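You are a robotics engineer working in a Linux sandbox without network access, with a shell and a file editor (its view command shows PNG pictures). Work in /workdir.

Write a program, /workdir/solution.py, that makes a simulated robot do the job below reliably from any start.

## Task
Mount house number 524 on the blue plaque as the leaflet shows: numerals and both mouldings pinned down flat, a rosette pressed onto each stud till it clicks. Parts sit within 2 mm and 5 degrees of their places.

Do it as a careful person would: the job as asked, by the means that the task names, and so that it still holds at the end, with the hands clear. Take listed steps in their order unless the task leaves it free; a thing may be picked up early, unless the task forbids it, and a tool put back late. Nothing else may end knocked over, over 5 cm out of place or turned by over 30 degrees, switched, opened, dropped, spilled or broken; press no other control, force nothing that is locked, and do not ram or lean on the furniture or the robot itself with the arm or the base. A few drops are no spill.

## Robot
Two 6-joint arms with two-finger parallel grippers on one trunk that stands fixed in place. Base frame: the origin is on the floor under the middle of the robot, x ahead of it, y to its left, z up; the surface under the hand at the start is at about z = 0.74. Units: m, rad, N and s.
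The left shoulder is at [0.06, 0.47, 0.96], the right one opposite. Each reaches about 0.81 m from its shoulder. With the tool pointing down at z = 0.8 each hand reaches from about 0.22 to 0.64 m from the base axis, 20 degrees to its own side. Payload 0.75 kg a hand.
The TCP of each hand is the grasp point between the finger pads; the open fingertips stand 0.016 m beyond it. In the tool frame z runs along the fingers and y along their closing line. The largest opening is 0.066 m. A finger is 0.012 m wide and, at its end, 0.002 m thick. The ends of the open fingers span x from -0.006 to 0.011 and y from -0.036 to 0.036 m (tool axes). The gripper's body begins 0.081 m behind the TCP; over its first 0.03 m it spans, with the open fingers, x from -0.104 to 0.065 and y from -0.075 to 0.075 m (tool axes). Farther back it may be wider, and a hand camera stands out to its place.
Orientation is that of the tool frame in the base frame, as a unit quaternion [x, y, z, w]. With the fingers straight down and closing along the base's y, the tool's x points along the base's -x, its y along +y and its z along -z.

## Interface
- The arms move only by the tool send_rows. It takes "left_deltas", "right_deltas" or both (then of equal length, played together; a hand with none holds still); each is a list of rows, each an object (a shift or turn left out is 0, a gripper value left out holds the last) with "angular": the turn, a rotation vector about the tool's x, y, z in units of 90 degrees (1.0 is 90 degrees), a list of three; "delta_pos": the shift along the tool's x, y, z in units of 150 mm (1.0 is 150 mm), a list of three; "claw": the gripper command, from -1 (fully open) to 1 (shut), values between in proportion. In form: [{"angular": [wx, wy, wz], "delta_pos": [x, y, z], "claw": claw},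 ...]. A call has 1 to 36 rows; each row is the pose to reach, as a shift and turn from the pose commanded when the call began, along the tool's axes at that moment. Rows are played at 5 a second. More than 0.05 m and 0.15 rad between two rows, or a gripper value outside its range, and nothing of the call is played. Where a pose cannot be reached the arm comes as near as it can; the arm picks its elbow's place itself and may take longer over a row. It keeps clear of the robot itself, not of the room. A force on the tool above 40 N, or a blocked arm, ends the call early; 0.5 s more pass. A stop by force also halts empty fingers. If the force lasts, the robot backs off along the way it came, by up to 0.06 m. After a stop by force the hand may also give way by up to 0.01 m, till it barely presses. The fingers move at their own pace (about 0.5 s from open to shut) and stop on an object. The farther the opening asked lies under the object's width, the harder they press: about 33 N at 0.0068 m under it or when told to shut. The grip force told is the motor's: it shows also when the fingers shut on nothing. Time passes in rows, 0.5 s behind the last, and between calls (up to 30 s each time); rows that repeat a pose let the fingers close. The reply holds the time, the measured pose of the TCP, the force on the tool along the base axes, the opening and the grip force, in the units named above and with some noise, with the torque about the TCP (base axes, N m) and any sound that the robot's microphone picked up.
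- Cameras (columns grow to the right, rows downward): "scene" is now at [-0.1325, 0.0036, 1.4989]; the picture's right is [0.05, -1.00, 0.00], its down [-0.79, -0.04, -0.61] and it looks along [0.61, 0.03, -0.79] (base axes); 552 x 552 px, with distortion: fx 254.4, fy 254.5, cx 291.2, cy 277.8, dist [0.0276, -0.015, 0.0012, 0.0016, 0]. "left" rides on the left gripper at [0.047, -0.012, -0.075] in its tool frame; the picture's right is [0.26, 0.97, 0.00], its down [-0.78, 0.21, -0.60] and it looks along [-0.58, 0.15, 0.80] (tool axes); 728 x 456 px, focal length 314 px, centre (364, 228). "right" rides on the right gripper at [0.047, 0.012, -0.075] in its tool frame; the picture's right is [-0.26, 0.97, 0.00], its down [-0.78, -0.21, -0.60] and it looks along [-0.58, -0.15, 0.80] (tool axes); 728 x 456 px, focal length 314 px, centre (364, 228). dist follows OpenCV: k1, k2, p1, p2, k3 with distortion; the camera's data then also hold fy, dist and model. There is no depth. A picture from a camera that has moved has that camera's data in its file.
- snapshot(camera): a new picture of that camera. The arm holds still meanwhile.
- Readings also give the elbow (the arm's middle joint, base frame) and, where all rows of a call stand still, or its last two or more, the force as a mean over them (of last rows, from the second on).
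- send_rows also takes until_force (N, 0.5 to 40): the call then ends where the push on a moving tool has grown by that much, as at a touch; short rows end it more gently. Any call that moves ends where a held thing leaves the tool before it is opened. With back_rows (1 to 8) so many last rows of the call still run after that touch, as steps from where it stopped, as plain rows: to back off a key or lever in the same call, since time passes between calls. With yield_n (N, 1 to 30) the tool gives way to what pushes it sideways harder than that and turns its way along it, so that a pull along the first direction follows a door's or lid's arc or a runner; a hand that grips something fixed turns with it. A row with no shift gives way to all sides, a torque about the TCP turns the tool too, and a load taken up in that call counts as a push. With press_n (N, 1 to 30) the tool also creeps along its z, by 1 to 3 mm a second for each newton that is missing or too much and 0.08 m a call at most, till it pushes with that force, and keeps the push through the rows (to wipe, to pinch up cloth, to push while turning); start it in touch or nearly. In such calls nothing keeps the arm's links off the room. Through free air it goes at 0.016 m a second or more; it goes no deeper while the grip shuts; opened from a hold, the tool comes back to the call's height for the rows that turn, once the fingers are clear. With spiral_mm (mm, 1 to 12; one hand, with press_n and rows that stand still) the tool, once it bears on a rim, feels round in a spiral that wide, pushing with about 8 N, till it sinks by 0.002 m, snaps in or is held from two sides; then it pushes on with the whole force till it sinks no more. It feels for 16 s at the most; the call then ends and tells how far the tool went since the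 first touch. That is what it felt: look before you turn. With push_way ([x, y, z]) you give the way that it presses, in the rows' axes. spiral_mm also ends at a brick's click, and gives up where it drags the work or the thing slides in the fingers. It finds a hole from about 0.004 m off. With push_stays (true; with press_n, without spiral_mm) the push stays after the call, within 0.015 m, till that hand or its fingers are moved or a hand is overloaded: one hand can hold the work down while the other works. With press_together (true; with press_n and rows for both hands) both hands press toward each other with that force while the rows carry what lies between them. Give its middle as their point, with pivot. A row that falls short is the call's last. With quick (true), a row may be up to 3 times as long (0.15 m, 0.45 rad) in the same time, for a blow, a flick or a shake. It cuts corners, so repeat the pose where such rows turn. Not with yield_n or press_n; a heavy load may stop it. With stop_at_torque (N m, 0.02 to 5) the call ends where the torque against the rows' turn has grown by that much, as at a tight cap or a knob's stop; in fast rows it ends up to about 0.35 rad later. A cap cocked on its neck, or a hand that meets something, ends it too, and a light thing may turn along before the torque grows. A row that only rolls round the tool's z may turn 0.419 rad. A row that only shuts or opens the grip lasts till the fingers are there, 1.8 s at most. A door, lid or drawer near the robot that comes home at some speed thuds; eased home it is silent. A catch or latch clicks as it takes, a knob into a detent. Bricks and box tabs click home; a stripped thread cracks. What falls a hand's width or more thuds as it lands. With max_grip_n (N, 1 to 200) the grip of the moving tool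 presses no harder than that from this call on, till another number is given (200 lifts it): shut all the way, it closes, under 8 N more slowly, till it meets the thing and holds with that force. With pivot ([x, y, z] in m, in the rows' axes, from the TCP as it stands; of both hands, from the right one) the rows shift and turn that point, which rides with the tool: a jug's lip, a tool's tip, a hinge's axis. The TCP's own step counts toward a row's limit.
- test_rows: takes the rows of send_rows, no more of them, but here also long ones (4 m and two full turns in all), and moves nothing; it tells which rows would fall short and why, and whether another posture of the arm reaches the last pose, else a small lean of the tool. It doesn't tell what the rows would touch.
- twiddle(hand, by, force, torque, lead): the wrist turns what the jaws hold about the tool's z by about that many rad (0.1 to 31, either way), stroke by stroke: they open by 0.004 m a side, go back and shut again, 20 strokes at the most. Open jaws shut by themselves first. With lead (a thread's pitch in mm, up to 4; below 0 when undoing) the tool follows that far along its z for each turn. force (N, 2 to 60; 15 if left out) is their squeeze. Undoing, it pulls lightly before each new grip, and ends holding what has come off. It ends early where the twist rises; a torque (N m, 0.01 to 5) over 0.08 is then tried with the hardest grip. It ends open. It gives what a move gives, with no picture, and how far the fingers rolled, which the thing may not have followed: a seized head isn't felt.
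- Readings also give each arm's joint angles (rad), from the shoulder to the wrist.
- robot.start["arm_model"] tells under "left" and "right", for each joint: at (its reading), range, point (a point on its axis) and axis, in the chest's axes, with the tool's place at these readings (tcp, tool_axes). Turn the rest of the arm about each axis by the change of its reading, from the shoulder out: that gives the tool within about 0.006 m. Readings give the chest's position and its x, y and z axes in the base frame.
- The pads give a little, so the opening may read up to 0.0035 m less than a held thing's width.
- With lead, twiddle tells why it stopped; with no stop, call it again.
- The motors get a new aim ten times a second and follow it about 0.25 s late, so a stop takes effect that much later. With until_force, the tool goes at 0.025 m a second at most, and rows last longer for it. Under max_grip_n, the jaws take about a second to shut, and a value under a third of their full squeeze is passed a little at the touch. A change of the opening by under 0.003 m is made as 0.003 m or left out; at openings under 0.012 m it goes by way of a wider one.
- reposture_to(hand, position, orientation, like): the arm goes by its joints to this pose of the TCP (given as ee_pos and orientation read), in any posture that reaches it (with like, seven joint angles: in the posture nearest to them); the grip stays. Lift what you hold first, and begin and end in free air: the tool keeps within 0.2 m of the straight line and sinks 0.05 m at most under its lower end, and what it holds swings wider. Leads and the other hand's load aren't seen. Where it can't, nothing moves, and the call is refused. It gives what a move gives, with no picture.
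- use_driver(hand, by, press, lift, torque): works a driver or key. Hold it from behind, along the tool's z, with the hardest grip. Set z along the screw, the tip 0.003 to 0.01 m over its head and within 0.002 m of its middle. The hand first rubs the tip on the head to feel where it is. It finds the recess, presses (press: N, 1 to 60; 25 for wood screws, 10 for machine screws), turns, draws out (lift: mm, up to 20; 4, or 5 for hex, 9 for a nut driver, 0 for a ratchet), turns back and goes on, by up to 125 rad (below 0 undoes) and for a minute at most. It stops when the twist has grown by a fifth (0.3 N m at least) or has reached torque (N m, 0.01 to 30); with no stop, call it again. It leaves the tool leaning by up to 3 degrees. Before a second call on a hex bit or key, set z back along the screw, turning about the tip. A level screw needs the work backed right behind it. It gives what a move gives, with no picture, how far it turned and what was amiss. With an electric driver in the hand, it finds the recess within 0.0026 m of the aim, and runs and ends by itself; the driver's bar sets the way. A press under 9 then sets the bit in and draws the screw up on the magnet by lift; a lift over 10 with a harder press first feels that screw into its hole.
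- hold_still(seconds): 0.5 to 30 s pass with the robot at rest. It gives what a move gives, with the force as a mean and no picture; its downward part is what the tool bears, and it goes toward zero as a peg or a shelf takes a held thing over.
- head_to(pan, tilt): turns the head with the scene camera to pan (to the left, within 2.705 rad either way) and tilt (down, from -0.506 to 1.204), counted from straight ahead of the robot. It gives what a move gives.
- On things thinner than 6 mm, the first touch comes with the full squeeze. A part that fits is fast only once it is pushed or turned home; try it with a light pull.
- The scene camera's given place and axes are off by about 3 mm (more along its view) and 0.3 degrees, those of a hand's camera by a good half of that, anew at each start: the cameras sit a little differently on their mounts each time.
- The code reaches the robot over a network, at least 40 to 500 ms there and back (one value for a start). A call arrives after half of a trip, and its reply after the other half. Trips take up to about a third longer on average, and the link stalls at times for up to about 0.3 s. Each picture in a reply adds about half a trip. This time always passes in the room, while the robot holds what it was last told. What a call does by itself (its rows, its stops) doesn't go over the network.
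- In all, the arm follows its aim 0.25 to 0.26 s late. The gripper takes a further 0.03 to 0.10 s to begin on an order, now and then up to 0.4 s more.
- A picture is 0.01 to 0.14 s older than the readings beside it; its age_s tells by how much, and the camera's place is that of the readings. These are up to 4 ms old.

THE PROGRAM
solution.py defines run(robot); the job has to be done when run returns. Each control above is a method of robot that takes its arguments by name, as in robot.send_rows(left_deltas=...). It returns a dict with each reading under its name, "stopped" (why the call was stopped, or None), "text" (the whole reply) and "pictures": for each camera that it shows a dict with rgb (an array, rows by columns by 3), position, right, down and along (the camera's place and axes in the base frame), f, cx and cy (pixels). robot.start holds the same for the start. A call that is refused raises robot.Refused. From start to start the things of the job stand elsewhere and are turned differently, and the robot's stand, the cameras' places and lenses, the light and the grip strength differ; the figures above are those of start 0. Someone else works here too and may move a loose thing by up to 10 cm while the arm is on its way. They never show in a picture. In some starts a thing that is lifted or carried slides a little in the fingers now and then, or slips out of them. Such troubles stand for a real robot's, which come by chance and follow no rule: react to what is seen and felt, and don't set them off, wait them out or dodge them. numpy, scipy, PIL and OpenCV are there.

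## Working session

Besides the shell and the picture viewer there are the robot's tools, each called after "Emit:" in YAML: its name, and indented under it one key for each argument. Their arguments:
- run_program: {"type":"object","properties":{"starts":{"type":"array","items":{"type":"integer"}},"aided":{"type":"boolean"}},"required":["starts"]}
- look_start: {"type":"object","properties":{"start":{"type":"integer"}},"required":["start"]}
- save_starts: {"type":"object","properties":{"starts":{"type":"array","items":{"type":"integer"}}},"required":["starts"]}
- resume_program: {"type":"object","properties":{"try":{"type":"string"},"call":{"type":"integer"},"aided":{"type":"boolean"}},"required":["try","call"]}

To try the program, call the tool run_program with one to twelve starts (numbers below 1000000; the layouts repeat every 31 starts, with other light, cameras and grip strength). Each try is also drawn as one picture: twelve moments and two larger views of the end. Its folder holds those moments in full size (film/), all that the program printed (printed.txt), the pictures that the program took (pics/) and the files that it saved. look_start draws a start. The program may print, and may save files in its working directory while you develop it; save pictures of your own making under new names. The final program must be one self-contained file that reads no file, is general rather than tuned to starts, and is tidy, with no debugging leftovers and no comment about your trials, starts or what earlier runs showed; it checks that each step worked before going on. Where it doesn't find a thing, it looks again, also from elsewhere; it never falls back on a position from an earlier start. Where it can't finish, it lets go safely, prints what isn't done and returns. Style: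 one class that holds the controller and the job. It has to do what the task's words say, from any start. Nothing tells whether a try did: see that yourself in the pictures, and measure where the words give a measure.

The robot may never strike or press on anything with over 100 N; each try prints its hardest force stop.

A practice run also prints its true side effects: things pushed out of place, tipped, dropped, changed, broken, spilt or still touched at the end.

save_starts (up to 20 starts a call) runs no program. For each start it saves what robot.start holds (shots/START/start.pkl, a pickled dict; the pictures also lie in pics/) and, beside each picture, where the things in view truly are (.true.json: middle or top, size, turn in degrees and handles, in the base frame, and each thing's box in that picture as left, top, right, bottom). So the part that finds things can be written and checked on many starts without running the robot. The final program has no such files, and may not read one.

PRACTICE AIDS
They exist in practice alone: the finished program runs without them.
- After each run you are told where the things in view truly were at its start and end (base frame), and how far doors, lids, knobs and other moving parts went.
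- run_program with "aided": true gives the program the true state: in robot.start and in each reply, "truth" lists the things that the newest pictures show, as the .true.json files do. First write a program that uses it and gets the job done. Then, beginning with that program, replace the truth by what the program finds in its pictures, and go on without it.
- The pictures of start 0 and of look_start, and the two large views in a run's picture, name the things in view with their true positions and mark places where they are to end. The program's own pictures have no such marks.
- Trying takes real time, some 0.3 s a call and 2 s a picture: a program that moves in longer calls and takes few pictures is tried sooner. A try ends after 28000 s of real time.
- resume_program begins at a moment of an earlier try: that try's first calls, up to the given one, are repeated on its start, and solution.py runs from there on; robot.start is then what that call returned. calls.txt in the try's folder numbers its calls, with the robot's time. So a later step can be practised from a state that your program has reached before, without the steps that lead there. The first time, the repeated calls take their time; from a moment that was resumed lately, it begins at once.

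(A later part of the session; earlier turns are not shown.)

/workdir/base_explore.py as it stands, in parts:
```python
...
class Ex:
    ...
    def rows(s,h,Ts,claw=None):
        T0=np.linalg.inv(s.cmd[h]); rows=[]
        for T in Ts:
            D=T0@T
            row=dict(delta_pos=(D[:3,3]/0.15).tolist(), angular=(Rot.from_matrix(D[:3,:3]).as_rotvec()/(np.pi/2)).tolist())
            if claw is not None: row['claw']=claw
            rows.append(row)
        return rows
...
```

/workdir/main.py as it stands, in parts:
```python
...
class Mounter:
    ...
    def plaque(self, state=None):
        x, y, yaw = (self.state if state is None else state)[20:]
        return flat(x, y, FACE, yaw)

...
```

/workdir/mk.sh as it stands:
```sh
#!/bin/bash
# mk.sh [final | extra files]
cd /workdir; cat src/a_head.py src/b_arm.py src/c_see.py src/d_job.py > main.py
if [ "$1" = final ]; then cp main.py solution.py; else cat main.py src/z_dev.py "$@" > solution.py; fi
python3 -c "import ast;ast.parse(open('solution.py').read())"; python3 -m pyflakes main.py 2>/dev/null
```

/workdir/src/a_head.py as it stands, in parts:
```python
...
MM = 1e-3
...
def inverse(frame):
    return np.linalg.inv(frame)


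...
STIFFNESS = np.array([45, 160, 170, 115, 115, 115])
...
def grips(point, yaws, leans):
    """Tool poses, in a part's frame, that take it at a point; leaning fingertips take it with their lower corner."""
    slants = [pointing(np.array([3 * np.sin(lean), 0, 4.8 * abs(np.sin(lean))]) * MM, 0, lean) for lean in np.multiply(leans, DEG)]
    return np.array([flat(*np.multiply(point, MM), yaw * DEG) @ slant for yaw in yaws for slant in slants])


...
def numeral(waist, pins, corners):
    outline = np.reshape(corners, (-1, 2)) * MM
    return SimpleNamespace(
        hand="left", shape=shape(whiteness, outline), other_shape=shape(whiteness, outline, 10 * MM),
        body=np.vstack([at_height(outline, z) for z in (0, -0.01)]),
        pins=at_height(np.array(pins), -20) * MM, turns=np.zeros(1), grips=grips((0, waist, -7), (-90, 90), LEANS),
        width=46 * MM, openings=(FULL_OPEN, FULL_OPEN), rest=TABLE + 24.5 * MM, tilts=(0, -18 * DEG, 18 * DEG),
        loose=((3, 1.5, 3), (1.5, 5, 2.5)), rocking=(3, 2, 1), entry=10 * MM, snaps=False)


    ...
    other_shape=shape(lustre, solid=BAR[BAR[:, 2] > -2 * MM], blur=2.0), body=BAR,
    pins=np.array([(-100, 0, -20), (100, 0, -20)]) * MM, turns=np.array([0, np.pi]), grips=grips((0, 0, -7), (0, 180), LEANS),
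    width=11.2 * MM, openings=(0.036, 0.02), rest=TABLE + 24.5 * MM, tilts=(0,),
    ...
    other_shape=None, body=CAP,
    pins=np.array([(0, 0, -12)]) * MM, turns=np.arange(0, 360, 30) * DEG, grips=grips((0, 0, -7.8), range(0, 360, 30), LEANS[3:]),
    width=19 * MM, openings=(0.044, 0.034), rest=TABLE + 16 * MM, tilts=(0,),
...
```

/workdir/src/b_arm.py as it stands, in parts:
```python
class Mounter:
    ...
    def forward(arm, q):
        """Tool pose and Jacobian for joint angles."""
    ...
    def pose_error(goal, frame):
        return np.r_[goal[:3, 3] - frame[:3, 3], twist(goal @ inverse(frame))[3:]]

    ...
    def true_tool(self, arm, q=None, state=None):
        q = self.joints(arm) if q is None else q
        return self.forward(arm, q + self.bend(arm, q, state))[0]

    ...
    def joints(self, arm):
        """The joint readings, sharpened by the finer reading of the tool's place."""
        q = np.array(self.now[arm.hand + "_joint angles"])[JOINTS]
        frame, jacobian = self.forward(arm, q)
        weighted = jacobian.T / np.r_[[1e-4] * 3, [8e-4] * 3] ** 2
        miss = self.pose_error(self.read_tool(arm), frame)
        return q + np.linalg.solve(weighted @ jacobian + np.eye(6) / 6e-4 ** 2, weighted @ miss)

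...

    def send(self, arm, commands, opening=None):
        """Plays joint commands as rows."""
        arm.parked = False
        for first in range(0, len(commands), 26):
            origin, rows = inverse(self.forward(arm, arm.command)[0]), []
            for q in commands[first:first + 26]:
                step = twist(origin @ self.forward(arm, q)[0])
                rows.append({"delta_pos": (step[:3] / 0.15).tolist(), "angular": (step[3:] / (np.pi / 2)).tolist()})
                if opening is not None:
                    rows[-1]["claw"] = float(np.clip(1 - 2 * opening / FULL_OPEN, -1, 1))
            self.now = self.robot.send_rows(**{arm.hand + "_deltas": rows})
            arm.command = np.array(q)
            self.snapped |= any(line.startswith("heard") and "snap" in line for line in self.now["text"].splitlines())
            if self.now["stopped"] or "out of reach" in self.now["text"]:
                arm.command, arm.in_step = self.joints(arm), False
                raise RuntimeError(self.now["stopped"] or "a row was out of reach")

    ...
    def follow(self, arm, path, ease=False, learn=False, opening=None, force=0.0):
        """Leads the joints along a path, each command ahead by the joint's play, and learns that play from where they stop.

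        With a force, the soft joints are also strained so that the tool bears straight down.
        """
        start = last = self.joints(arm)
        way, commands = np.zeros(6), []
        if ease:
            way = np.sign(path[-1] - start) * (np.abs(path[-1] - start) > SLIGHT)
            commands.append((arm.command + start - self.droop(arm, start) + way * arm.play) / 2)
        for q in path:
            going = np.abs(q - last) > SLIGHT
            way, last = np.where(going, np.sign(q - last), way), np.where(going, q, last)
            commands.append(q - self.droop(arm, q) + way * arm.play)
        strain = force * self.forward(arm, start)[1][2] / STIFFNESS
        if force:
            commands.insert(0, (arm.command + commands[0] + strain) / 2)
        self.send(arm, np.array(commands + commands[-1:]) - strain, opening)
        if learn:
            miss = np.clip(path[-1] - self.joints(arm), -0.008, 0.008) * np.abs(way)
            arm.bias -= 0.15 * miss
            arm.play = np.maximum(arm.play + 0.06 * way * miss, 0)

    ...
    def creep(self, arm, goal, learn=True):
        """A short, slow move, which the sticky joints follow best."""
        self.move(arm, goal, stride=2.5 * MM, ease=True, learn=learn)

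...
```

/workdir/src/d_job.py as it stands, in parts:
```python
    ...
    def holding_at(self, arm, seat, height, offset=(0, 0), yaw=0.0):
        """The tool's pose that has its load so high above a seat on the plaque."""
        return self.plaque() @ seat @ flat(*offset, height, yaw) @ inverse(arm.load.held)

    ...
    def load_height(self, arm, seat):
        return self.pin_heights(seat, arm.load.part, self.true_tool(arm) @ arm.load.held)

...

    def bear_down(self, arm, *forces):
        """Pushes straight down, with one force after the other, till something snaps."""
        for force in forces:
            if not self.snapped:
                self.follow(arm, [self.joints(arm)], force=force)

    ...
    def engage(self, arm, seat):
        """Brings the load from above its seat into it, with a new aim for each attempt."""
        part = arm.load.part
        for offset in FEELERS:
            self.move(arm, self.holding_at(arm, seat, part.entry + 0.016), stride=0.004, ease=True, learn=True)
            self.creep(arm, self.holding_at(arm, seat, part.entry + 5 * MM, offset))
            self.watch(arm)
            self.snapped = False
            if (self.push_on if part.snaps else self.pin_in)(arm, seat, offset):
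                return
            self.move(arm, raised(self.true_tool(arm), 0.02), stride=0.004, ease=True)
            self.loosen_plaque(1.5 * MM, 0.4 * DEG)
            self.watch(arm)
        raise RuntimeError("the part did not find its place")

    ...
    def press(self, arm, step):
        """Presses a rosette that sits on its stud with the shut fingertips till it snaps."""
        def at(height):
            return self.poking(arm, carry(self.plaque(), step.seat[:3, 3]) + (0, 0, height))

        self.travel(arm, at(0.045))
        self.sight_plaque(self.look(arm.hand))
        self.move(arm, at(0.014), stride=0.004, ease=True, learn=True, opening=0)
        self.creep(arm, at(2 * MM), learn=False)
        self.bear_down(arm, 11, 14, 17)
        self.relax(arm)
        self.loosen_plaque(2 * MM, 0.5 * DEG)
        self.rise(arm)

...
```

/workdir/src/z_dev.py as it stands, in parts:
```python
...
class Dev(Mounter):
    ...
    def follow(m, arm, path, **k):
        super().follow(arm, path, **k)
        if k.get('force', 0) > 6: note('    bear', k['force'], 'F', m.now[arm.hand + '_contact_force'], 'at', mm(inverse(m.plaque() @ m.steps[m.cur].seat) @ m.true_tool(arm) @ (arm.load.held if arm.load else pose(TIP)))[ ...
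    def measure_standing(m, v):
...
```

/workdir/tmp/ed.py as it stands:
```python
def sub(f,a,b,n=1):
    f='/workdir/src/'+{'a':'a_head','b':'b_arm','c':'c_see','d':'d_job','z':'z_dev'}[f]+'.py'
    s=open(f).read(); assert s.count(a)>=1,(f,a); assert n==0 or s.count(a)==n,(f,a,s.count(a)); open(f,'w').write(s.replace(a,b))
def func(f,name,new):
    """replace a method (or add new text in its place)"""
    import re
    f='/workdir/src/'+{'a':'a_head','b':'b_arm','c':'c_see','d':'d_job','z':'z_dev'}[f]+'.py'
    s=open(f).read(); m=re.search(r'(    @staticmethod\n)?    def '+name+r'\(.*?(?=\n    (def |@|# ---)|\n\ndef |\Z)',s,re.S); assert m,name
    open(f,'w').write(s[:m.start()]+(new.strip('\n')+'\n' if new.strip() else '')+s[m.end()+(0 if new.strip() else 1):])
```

View /workdir/tmp/m.png

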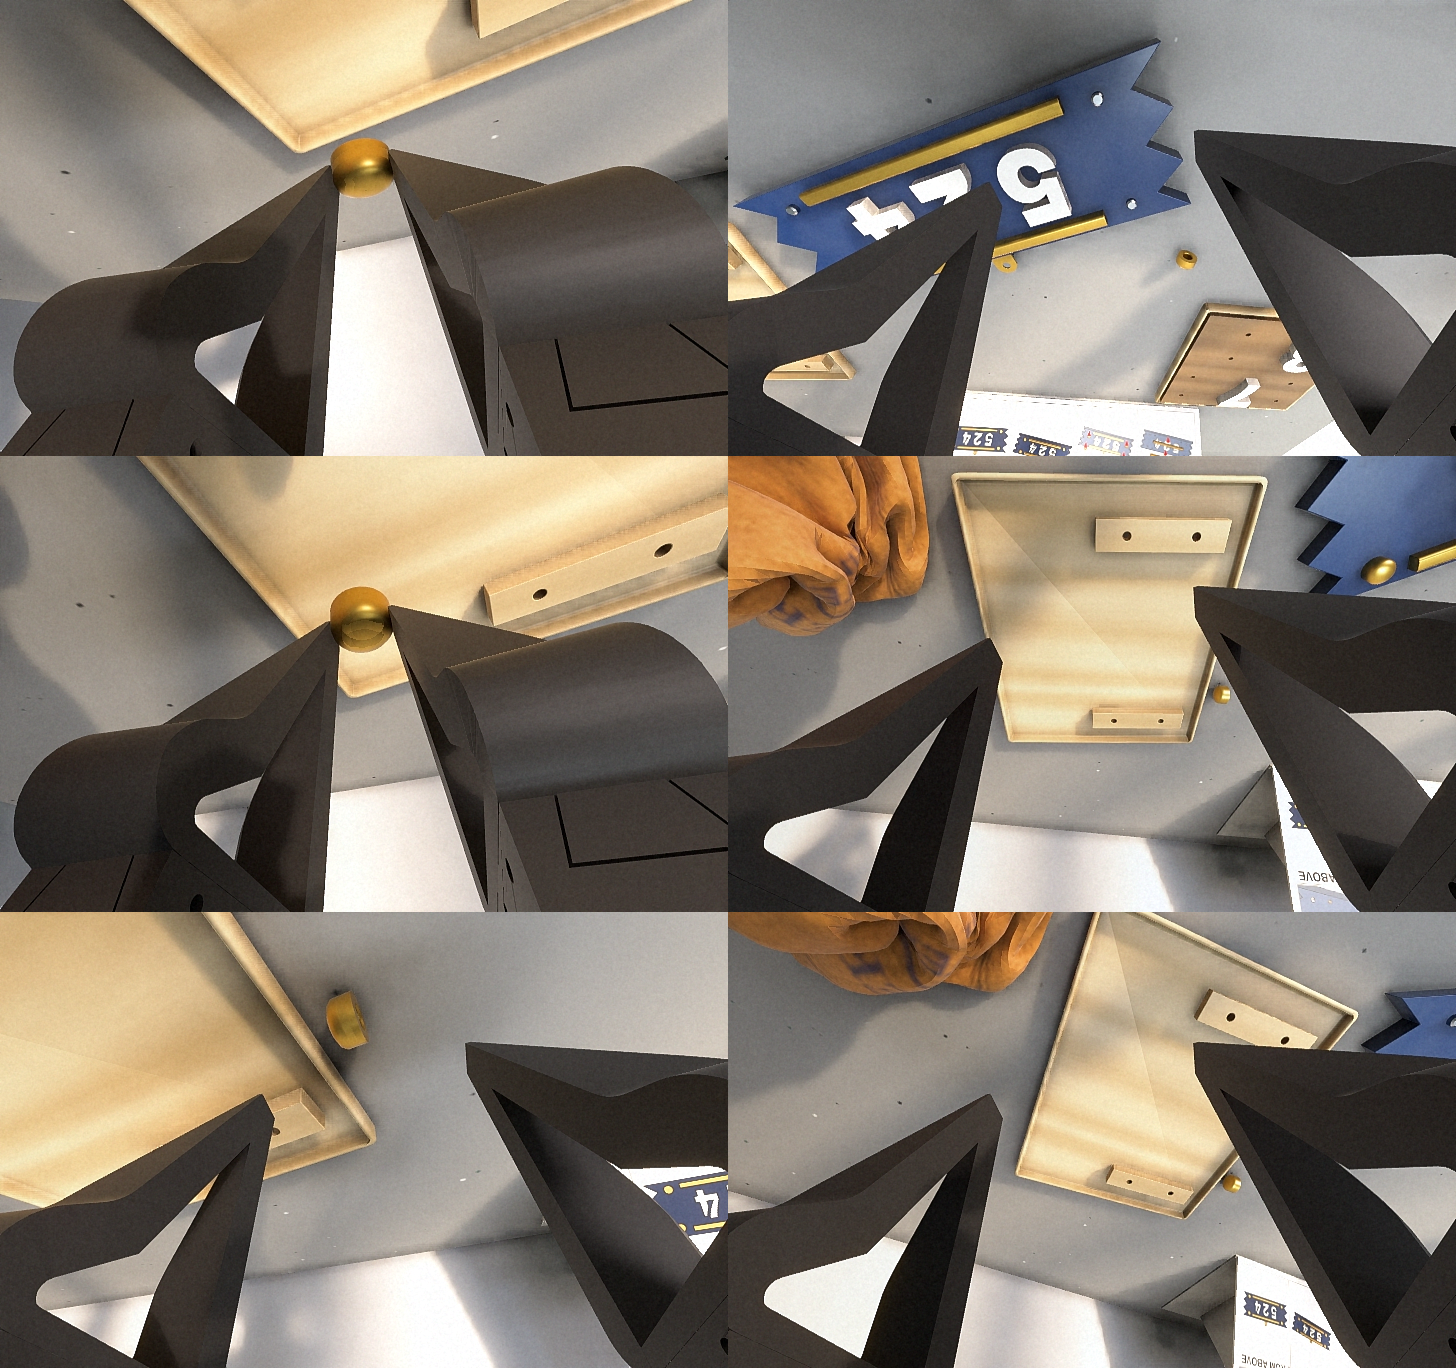

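```bash
cd /workdir && cat > tmp/e4.py <<'EOF'
from ed import *
sub('a','grips((0, 0, -7.8), range','grips((0, 0, -11), range')
sub('a','grips((0, waist, -7),','grips((0, waist, -8.2),')
sub('a','grips((0, 0, -7),','grips((0, 0, -8.2),')
sub('a','[3 * np.sin(lean), 0,','[2 * np.sin(lean), 0,')
sub('b','''        """Plays joint commands as rows."""
        arm.parked = False
''','''        """Plays joint commands as rows, with more rows put in where a step is too long for one."""
        arm.parked = False
        legs = zip([arm.command, *commands[:-1]], commands)
        commands = [q for start, end in legs for q in np.linspace(start, end, self.rows_needed(arm, start, end) + 1)[1:]]
''')
sub('b','''    def send(self, arm,''','''    def rows_needed(self, arm, start, end):
        step = self.pose_error(self.forward(arm, end)[0], self.forward(arm, start)[0])
        return 1 + int(max(np.linalg.norm(step[:3]) / 0.04, np.linalg.norm(step[3:]) / 0.13))

    def send(self, arm,''')
sub('b','''        strain = force * self.forward(arm, start)[1][2] / STIFFNESS
        if force:
            commands.insert(0, (arm.command + commands[0] + strain) / 2)
''','''        strain = force * self.forward(arm, start)[1][2] / STIFFNESS
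        if force:
            commands.insert(0, (arm.command + commands[0] + strain) / 2)
''')
func('d','bear_down','')
func('d','push_on','''
    def slip_on(self, arm, seat, offset):
        """Lowers a rosette over its stud; tells whether it went on or stayed standing on the stud's head."""
        for aim in (4 * MM, 1.5 * MM):
            self.creep(arm, self.holding_at(arm, seat, aim, offset), learn=False)
            place = (inverse(self.plaque() @ seat) @ self.true_tool(arm) @ arm.load.held)[:3, 3]
            if place[2] < 3.5 * MM:
                break
            if place[2] > 5 * MM and np.linalg.norm(place[:2] - offset) > 1.9 * MM:
                return False
        self.follow(arm, [self.joints(arm)], force=5)
        return self.load_height(arm, seat).max() < 4.3 * MM
''')
sub('d','self.push_on if','self.slip_on if')
sub('d','''        self.bear_down(arm, 11, 14, 17)
''','''        for force in (11, 14, 17):
            if not self.snapped:
                self.follow(arm, [self.joints(arm)], force=force)
''')
sub('z',"k.get('force', 0) > 6","k.get('force', 0) and len(path) == 1")
EOF
cd tmp && python3 e4.py; cd ..; ./mk.sh; python3 -c "import main"
```

```text
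(no output)
```

Emit:
run_program:
  starts: [30,4,13,14,15,16]

```text
start 30: the program ran to its end; ended at 837 s after 426 calls; force stops 0; side effects: none; picture: runs/028_start30/film.png
truly, at the start (base frame, m): blue house plaque middle [0.486, -0.039, 0.752], turned 24.0 degrees; numeral five middle [0.666, 0.248, 0.755], turned -88.0 degrees; numeral two middle [0.554, 0.279, 0.755], turned -88.0 degrees; numeral four middle [0.659, 0.403, 0.755], turned -88.0 degrees; gold moulding middle [0.607, -0.317, 0.755], turned 10.0 degrees; gold moulding middle [0.616, -0.372, 0.755], turned 10.0 degrees; gold rosette middle [0.543, -0.46, 0.75], turned 100.0 degrees; gold rosette middle [0.6, -0.45, 0.75], turned 100.0 degrees; gold rosette middle [0.657, -0.441, 0.75], turned 100.0 degrees; gold rosette middle [0.714, -0.431, 0.75], turned 100.0 degrees; trim tray middle [0.618, -0.386, 0.747], turned -80.0 degrees; orange t-shirt middle [0.547, -0.64, 0.775], its own corners (two of the hem, then the upper outer ends) [[0.466, -0.635, 0.742], [0.542, -0.617, 0.741], [0.563, -0.738, 0.741], [0.486, -0.567, 0.743]], the middle of its top edge [0.639, -0.693, 0.742], 17% lying open
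truly, at the end (base frame, m): blue house plaque middle [0.396, -0.066, 0.752], turned -61.0 degrees; numeral five middle [0.352, -0.01, 0.76], turned -61.0 degrees; numeral two middle [0.386, -0.071, 0.76], turned -61.0 degrees; numeral four middle [0.42, -0.132, 0.76], turned -61.0 degrees; gold moulding middle [0.341, -0.096, 0.76], turned 119.0 degrees; gold moulding middle [0.431, -0.047, 0.76], turned 119.0 degrees; gold rosette middle [0.414, -0.216, 0.765], turned 137.0 degrees; gold rosette middle [0.494, -0.171, 0.765], turned 129.0 degrees; gold rosette middle [0.278, 0.029, 0.765], turned -171.0 degrees; gold rosette middle [0.359, 0.074, 0.765], turned 168.0 degrees; orange t-shirt middle [0.547, -0.64, 0.775], its own corners (two of the hem, then the upper outer ends) [[0.466, -0.635, 0.742], [0.542, -0.617, 0.741], [0.563, -0.738, 0.741], [0.486, -0.567, 0.743]], the middle of its top edge [0.639, -0.693, 0.742], 17% lying open; numeral three middle [0.551, 0.363, 0.755], turned -88.0 degrees; trim tray middle [0.619, -0.386, 0.747], turned -80.0 degrees; numeral tray middle [0.608, 0.323, 0.747], turned -88.0 degrees; numeral seven middle [0.663, 0.326, 0.755], turned -88.0 degrees
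numeral 2: stopped in row 10 (left hand): the held thing left the tool; the commanded pose is now the measured one; trying again
upper left rosette: the part is no longer where it was; trying again
House number 524 is mounted.

start 4: the program ran to its end; ended at 592 s after 338 calls; force stops 0; side effects: none; picture: runs/028_start4/film.png
truly, at the start (base frame, m): blue house plaque middle [0.54, -0.002, 0.752], turned 166.0 degrees; numeral five middle [0.657, 0.277, 0.755], turned -72.0 degrees; numeral two middle [0.541, 0.278, 0.755], turned -72.0 degrees; numeral four middle [0.609, 0.426, 0.755], turned -72.0 degrees; gold moulding middle [0.59, -0.278, 0.755], turned 10.0 degrees; gold moulding middle [0.6, -0.332, 0.755], turned 10.0 degrees; gold rosette middle [0.527, -0.421, 0.75], turned 100.0 degrees; gold rosette middle [0.584, -0.411, 0.75], turned 100.0 degrees; gold rosette middle [0.641, -0.401, 0.75], turned 100.0 degrees; gold rosette middle [0.698, -0.39, 0.75], turned 100.0 degrees; trim tray middle [0.602, -0.347, 0.747], turned -80.0 degrees; orange t-shirt middle [0.547, -0.64, 0.775], its own corners (two of the hem, then the upper outer ends) [[0.466, -0.635, 0.742], [0.542, -0.617, 0.741], [0.563, -0.738, 0.741], [0.486, -0.567, 0.743]], the middle of its top edge [0.639, -0.693, 0.742], 17% lying open; numeral three middle [0.515, 0.357, 0.755], turned -72.0 degrees
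truly, at the end (base frame, m): blue house plaque middle [0.411, -0.098, 0.752], turned -173.0 degrees; numeral five middle [0.479, -0.078, 0.76], turned -174.0 degrees; numeral two middle [0.409, -0.086, 0.76], turned -173.0 degrees; numeral four middle [0.34, -0.094, 0.76], turned -173.0 degrees; gold moulding middle [0.415, -0.137, 0.76], turned 7.0 degrees; gold moulding middle [0.404, -0.035, 0.76], turned 7.0 degrees; gold rosette middle [0.276, -0.148, 0.765], turned 176.0 degrees; gold rosette middle [0.265, -0.056, 0.765], turned 167.0 degrees; orange t-shirt middle [0.547, -0.64, 0.775], its own corners (two of the hem, then the upper outer ends) [[0.466, -0.635, 0.742], [0.542, -0.617, 0.741], [0.563, -0.738, 0.741], [0.486, -0.567, 0.743]], the middle of its top edge [0.639, -0.693, 0.742], 17% lying open; numeral three middle [0.515, 0.357, 0.755], turned -72.0 degrees; numeral tray middle [0.58, 0.334, 0.747], turned -72.0 degrees; numeral seven middle [0.633, 0.352, 0.755], turned -72.0 degrees; trim tray middle [0.602, -0.345, 0.747], turned -80.0 degrees
House number 524 is mounted.

start 13: the program ran to its end; ended at 736 s after 425 calls; force stops 1, the hardest at 40 N; side effects: none; picture: runs/028_start13/film.png
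truly, at the start (base frame, m): blue house plaque middle [0.457, -0.021, 0.752], turned -161.0 degrees; numeral five middle [0.585, 0.243, 0.755], turned -78.0 degrees; numeral two middle [0.469, 0.255, 0.755], turned -78.0 degrees; numeral four middle [0.552, 0.396, 0.755], turned -78.0 degrees; gold moulding middle [0.54, -0.332, 0.755], turned 10.0 degrees; gold moulding middle [0.549, -0.386, 0.755], turned 10.0 degrees; gold rosette middle [0.476, -0.474, 0.75], turned 100.0 degrees; gold rosette middle [0.533, -0.465, 0.75], turned 100.0 degrees; gold rosette middle [0.59, -0.455, 0.75], turned 100.0 degrees; gold rosette middle [0.647, -0.445, 0.75], turned 100.0 degrees; trim tray middle [0.551, -0.401, 0.747], turned -80.0 degrees; orange t-shirt middle [0.497, -0.64, 0.775], its own corners (two of the hem, then the upper outer ends) [[0.416, -0.635, 0.742], [0.492, -0.617, 0.741], [0.513, -0.738, 0.741], [0.436, -0.567, 0.743]], the middle of its top edge [0.589, -0.693, 0.742], 17% lying open; numeral three middle [0.452, 0.337, 0.755], turned -78.0 degrees; numeral tray middle [0.515, 0.308, 0.747], turned -78.0 degrees; numeral seven middle [0.568, 0.319, 0.755], turned -78.0 degrees
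truly, at the end (base frame, m): blue house plaque middle [0.408, -0.112, 0.752], turned 156.0 degrees; numeral five middle [0.476, -0.13, 0.76], turned 156.0 degrees; numeral two middle [0.413, -0.101, 0.76], turned 156.0 degrees; numeral four middle [0.349, -0.072, 0.76], turned 156.0 degrees; gold moulding middle [0.392, -0.147, 0.76], turned -24.0 degrees; gold moulding middle [0.434, -0.055, 0.76], turned -24.0 degrees; gold rosette middle [0.266, -0.085, 0.765], turned 174.0 degrees; gold rosette middle [0.304, -0.001, 0.765], turned 174.0 degrees; gold rosette middle [0.521, -0.2, 0.765], turned 144.0 degrees; gold rosette middle [0.559, -0.117, 0.765], turned 145.0 degrees; orange t-shirt middle [0.497, -0.64, 0.775], its own corners (two of the hem, then the upper outer ends) [[0.416, -0.635, 0.742], [0.492, -0.617, 0.741], [0.513, -0.738, 0.741], [0.436, -0.567, 0.743]], the middle of its top edge [0.589, -0.693, 0.742], 17% lying open; numeral three middle [0.452, 0.338, 0.755], turned -78.0 degrees; trim tray middle [0.552, -0.401, 0.747], turned -80.0 degrees; numeral tray middle [0.515, 0.308, 0.747], turned -78.0 degrees; numeral seven middle [0.568, 0.32, 0.755], turned -78.0 degrees
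lower moulding: stopped in row 9 (right hand): the held thing left the tool; the commanded pose is now the measured one; trying again
lower left rosette: stopped in row 1 (right hand): the force on the tool passed its limit at 40 N (the readings are from after the stop); the commanded pose is now the measured one; trying again
House number 524 is mounted.

start 14: the program ran to its end; ended at 708 s after 384 calls; force stops 0; side effects: none; picture: runs/028_start14/film.png
truly, at the start (base frame, m): blue house plaque middle [0.505, -0.063, 0.752], turned -56.0 degrees; numeral five middle [0.539, 0.215, 0.755], turned -113.0 degrees; numeral two middle [0.452, 0.291, 0.755], turned -113.0 degrees; numeral four middle [0.6, 0.358, 0.755], turned -113.0 degrees; gold moulding middle [0.575, -0.372, 0.755], turned 0.0 degrees; gold moulding middle [0.575, -0.427, 0.755], turned 0.0 degrees; gold rosette middle [0.488, -0.501, 0.75], turned 90.0 degrees; gold rosette middle [0.546, -0.502, 0.75], turned 90.0 degrees; gold rosette middle [0.604, -0.502, 0.75], turned 90.0 degrees; gold rosette middle [0.662, -0.502, 0.75], turned 90.0 degrees; numeral tray middle [0.519, 0.308, 0.747], turned -113.0 degrees; numeral seven middle [0.57, 0.287, 0.755], turned -113.0 degrees; trim tray middle [0.575, -0.442, 0.747], turned -90.0 degrees; numeral three middle [0.485, 0.368, 0.755], turned -113.0 degrees
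truly, at the end (base frame, m): blue house plaque middle [0.38, -0.123, 0.752], turned -61.0 degrees; numeral five middle [0.335, -0.067, 0.76], turned -61.0 degrees; numeral two middle [0.369, -0.128, 0.76], turned -61.0 degrees; numeral four middle [0.403, -0.189, 0.76], turned -61.0 degrees; gold moulding middle [0.325, -0.153, 0.76], turned 119.0 degrees; gold moulding middle [0.414, -0.104, 0.76], turned 119.0 degrees; gold rosette middle [0.478, -0.229, 0.765], turned 128.0 degrees; gold rosette middle [0.342, 0.016, 0.765], turned 158.0 degrees; gold rosette middle [0.397, -0.273, 0.765], turned 128.0 degrees; gold rosette middle [0.261, -0.029, 0.765], turned -171.0 degrees; orange t-shirt middle [0.497, -0.69, 0.775], its own corners (two of the hem, then the upper outer ends) [[0.416, -0.685, 0.742], [0.492, -0.667, 0.741], [0.513, -0.788, 0.741], [0.436, -0.617, 0.743]], the middle of its top edge [0.589, -0.743, 0.742], 17% lying open; numeral three middle [0.488, 0.378, 0.755], turned -116.0 degrees; trim tray middle [0.575, -0.442, 0.747], turned -90.0 degrees; numeral tray middle [0.519, 0.316, 0.747], turned -116.0 degrees; numeral seven middle [0.569, 0.292, 0.755], turned -116.0 degrees
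House number 524 is mounted.

start 15: the program ran to its end; ended at 591 s after 338 calls; force stops 0; side effects: none; picture: runs/028_start15/film.png
truly, at the start (base frame, m): blue house plaque middle [0.472, 0.12, 0.752], turned -161.0 degrees; numeral five middle [0.562, 0.361, 0.755], turned -97.0 degrees; numeral two middle [0.456, 0.409, 0.755], turned -97.0 degrees; numeral four middle [0.58, 0.516, 0.755], turned -97.0 degrees; gold moulding middle [0.579, -0.211, 0.755], turned 3.0 degrees; gold moulding middle [0.581, -0.266, 0.755], turned 3.0 degrees; gold rosette middle [0.498, -0.345, 0.75], turned 93.0 degrees; gold rosette middle [0.556, -0.343, 0.75], turned 93.0 degrees; gold rosette middle [0.614, -0.34, 0.75], turned 93.0 degrees; gold rosette middle [0.672, -0.337, 0.75], turned 93.0 degrees; trim tray middle [0.582, -0.281, 0.747], turned -87.0 degrees
truly, at the end (base frame, m): blue house plaque middle [0.415, -0.083, 0.752], turned -132.0 degrees; numeral five middle [0.453, -0.023, 0.76], turned -132.0 degrees; numeral two middle [0.406, -0.074, 0.76], turned -132.0 degrees; numeral four middle [0.359, -0.127, 0.76], turned -132.0 degrees; gold moulding middle [0.368, -0.041, 0.76], turned 48.0 degrees; gold moulding middle [0.444, -0.11, 0.76], turned 48.0 degrees; gold rosette middle [0.345, -0.209, 0.765], turned 116.0 degrees; gold rosette middle [0.277, -0.147, 0.765], turned 116.0 degrees; gold rosette middle [0.534, -0.002, 0.765], turned 117.0 degrees; gold rosette middle [0.466, 0.06, 0.765], turned 141.0 degrees; orange t-shirt middle [0.497, -0.54, 0.775], its own corners (two of the hem, then the upper outer ends) [[0.417, -0.535, 0.742], [0.492, -0.517, 0.741], [0.514, -0.638, 0.741], [0.436, -0.467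, 0.743]], the middle of its top edge [0.589, -0.592, 0.742], 17% lying open; numeral three middle [0.466, 0.492, 0.755], turned -97.0 degrees; numeral tray middle [0.516, 0.444, 0.747], turned -97.0 degrees; numeral seven middle [0.571, 0.438, 0.755], turned -97.0 degrees; trim tray middle [0.582, -0.281, 0.747], turned -87.0 degrees
House number 524 is mounted.

start 16: the program ran to its end; ended at 679 s after 343 calls; force stops 0; side effects: none; picture: runs/028_start16/film.png
truly, at the start (base frame, m): blue house plaque middle [0.476, 0.102, 0.752], turned 136.0 degrees; numeral five middle [0.569, 0.364, 0.755], turned -92.0 degrees; numeral two middle [0.46, 0.404, 0.755], turned -92.0 degrees; numeral four middle [0.574, 0.52, 0.755], turned -92.0 degrees; gold moulding middle [0.581, -0.213, 0.755], turned 0.0 degrees; gold moulding middle [0.582, -0.268, 0.755], turned 0.0 degrees; gold rosette middle [0.495, -0.343, 0.75], turned 90.0 degrees; gold rosette middle [0.553, -0.343, 0.75], turned 90.0 degrees; gold rosette middle [0.611, -0.342, 0.75], turned 90.0 degrees; gold rosette middle [0.669, -0.342, 0.75], turned 90.0 degrees; trim tray middle [0.582, -0.283, 0.747], turned -90.0 degrees; numeral tray middle [0.516, 0.444, 0.747], turned -92.0 degrees; numeral three middle [0.463, 0.488, 0.755], turned -92.0 degrees; numeral seven middle [0.571, 0.442, 0.755], turned -92.0 degrees; house number leaflet middle [0.809, 0.084, 0.873], turned -93.0 degrees; orange t-shirt middle [0.497, -0.54, 0.775], its own corners (two of the hem, then the upper outer ends) [[0.416, -0.535, 0.742], [0.492, -0.517, 0.741], [0.513, -0.638, 0.741], [0.436, -0.467, 0.743]], the middle of its top edge [0.589, -0.593, 0.742], 17% lying open
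truly, at the end (base frame, m): blue house plaque middle [0.412, -0.093, 0.752], turned 178.0 degrees; numeral five middle [0.482, -0.083, 0.76], turned 179.0 degrees; numeral two middle [0.413, -0.081, 0.76], turned 178.0 degrees; numeral four middle [0.343, -0.079, 0.76], turned 178.0 degrees; gold moulding middle [0.411, -0.132, 0.76], turned -2.0 degrees; gold moulding middle [0.414, -0.03, 0.76], turned -2.0 degrees; gold rosette middle [0.271, -0.123, 0.765], turned 128.0 degrees; gold rosette middle [0.274, -0.031, 0.765], turned 119.0 degrees; gold rosette middle [0.551, -0.131, 0.765], turned 132.0 degrees; gold rosette middle [0.554, -0.039, 0.765], turned 118.0 degrees; numeral three middle [0.464, 0.488, 0.755], turned -92.0 degrees; orange t-shirt middle [0.497, -0.54, 0.775], its own corners (two of the hem, then the upper outer ends) [[0.416, -0.535, 0.742], [0.492, -0.517, 0.741], [0.513, -0.638, 0.741], [0.436, -0.467, 0.743]], the middle of its top edge [0.589, -0.593, 0.742], 17% lying open; numeral tray middle [0.518, 0.444, 0.747], turned -92.0 degrees; numeral seven middle [0.572, 0.442, 0.755], turned -92.0 degrees; trim tray middle [0.581, -0.282, 0.747], turned -89.0 degrees
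House number 524 is mounted.
```

```bash
cd /workdir; ls; ls runs | tail -12; wc -l src/*.py
```

```text
base_explore.py
build.sh
common.py
core.py
core_old.py
dev.py
expA.py
expB.py
expC.py
expD.py
expE.py
expF.py
expG.py
expH.py
expI.py
main.py
mk.sh
pics
runs
shapes0.py
shots
solution.py
src
start0
tmp
027_start27
027_start3
027_start30
027_start4
027_start8
027_start9
028_start13
028_start14
028_start15
028_start16
028_start30
028_start4
  243 src/a_head.py
  270 src/b_arm.py
  410 src/c_see.py
  551 src/d_job.py
   76 src/z_dev.py
 1550 total
```

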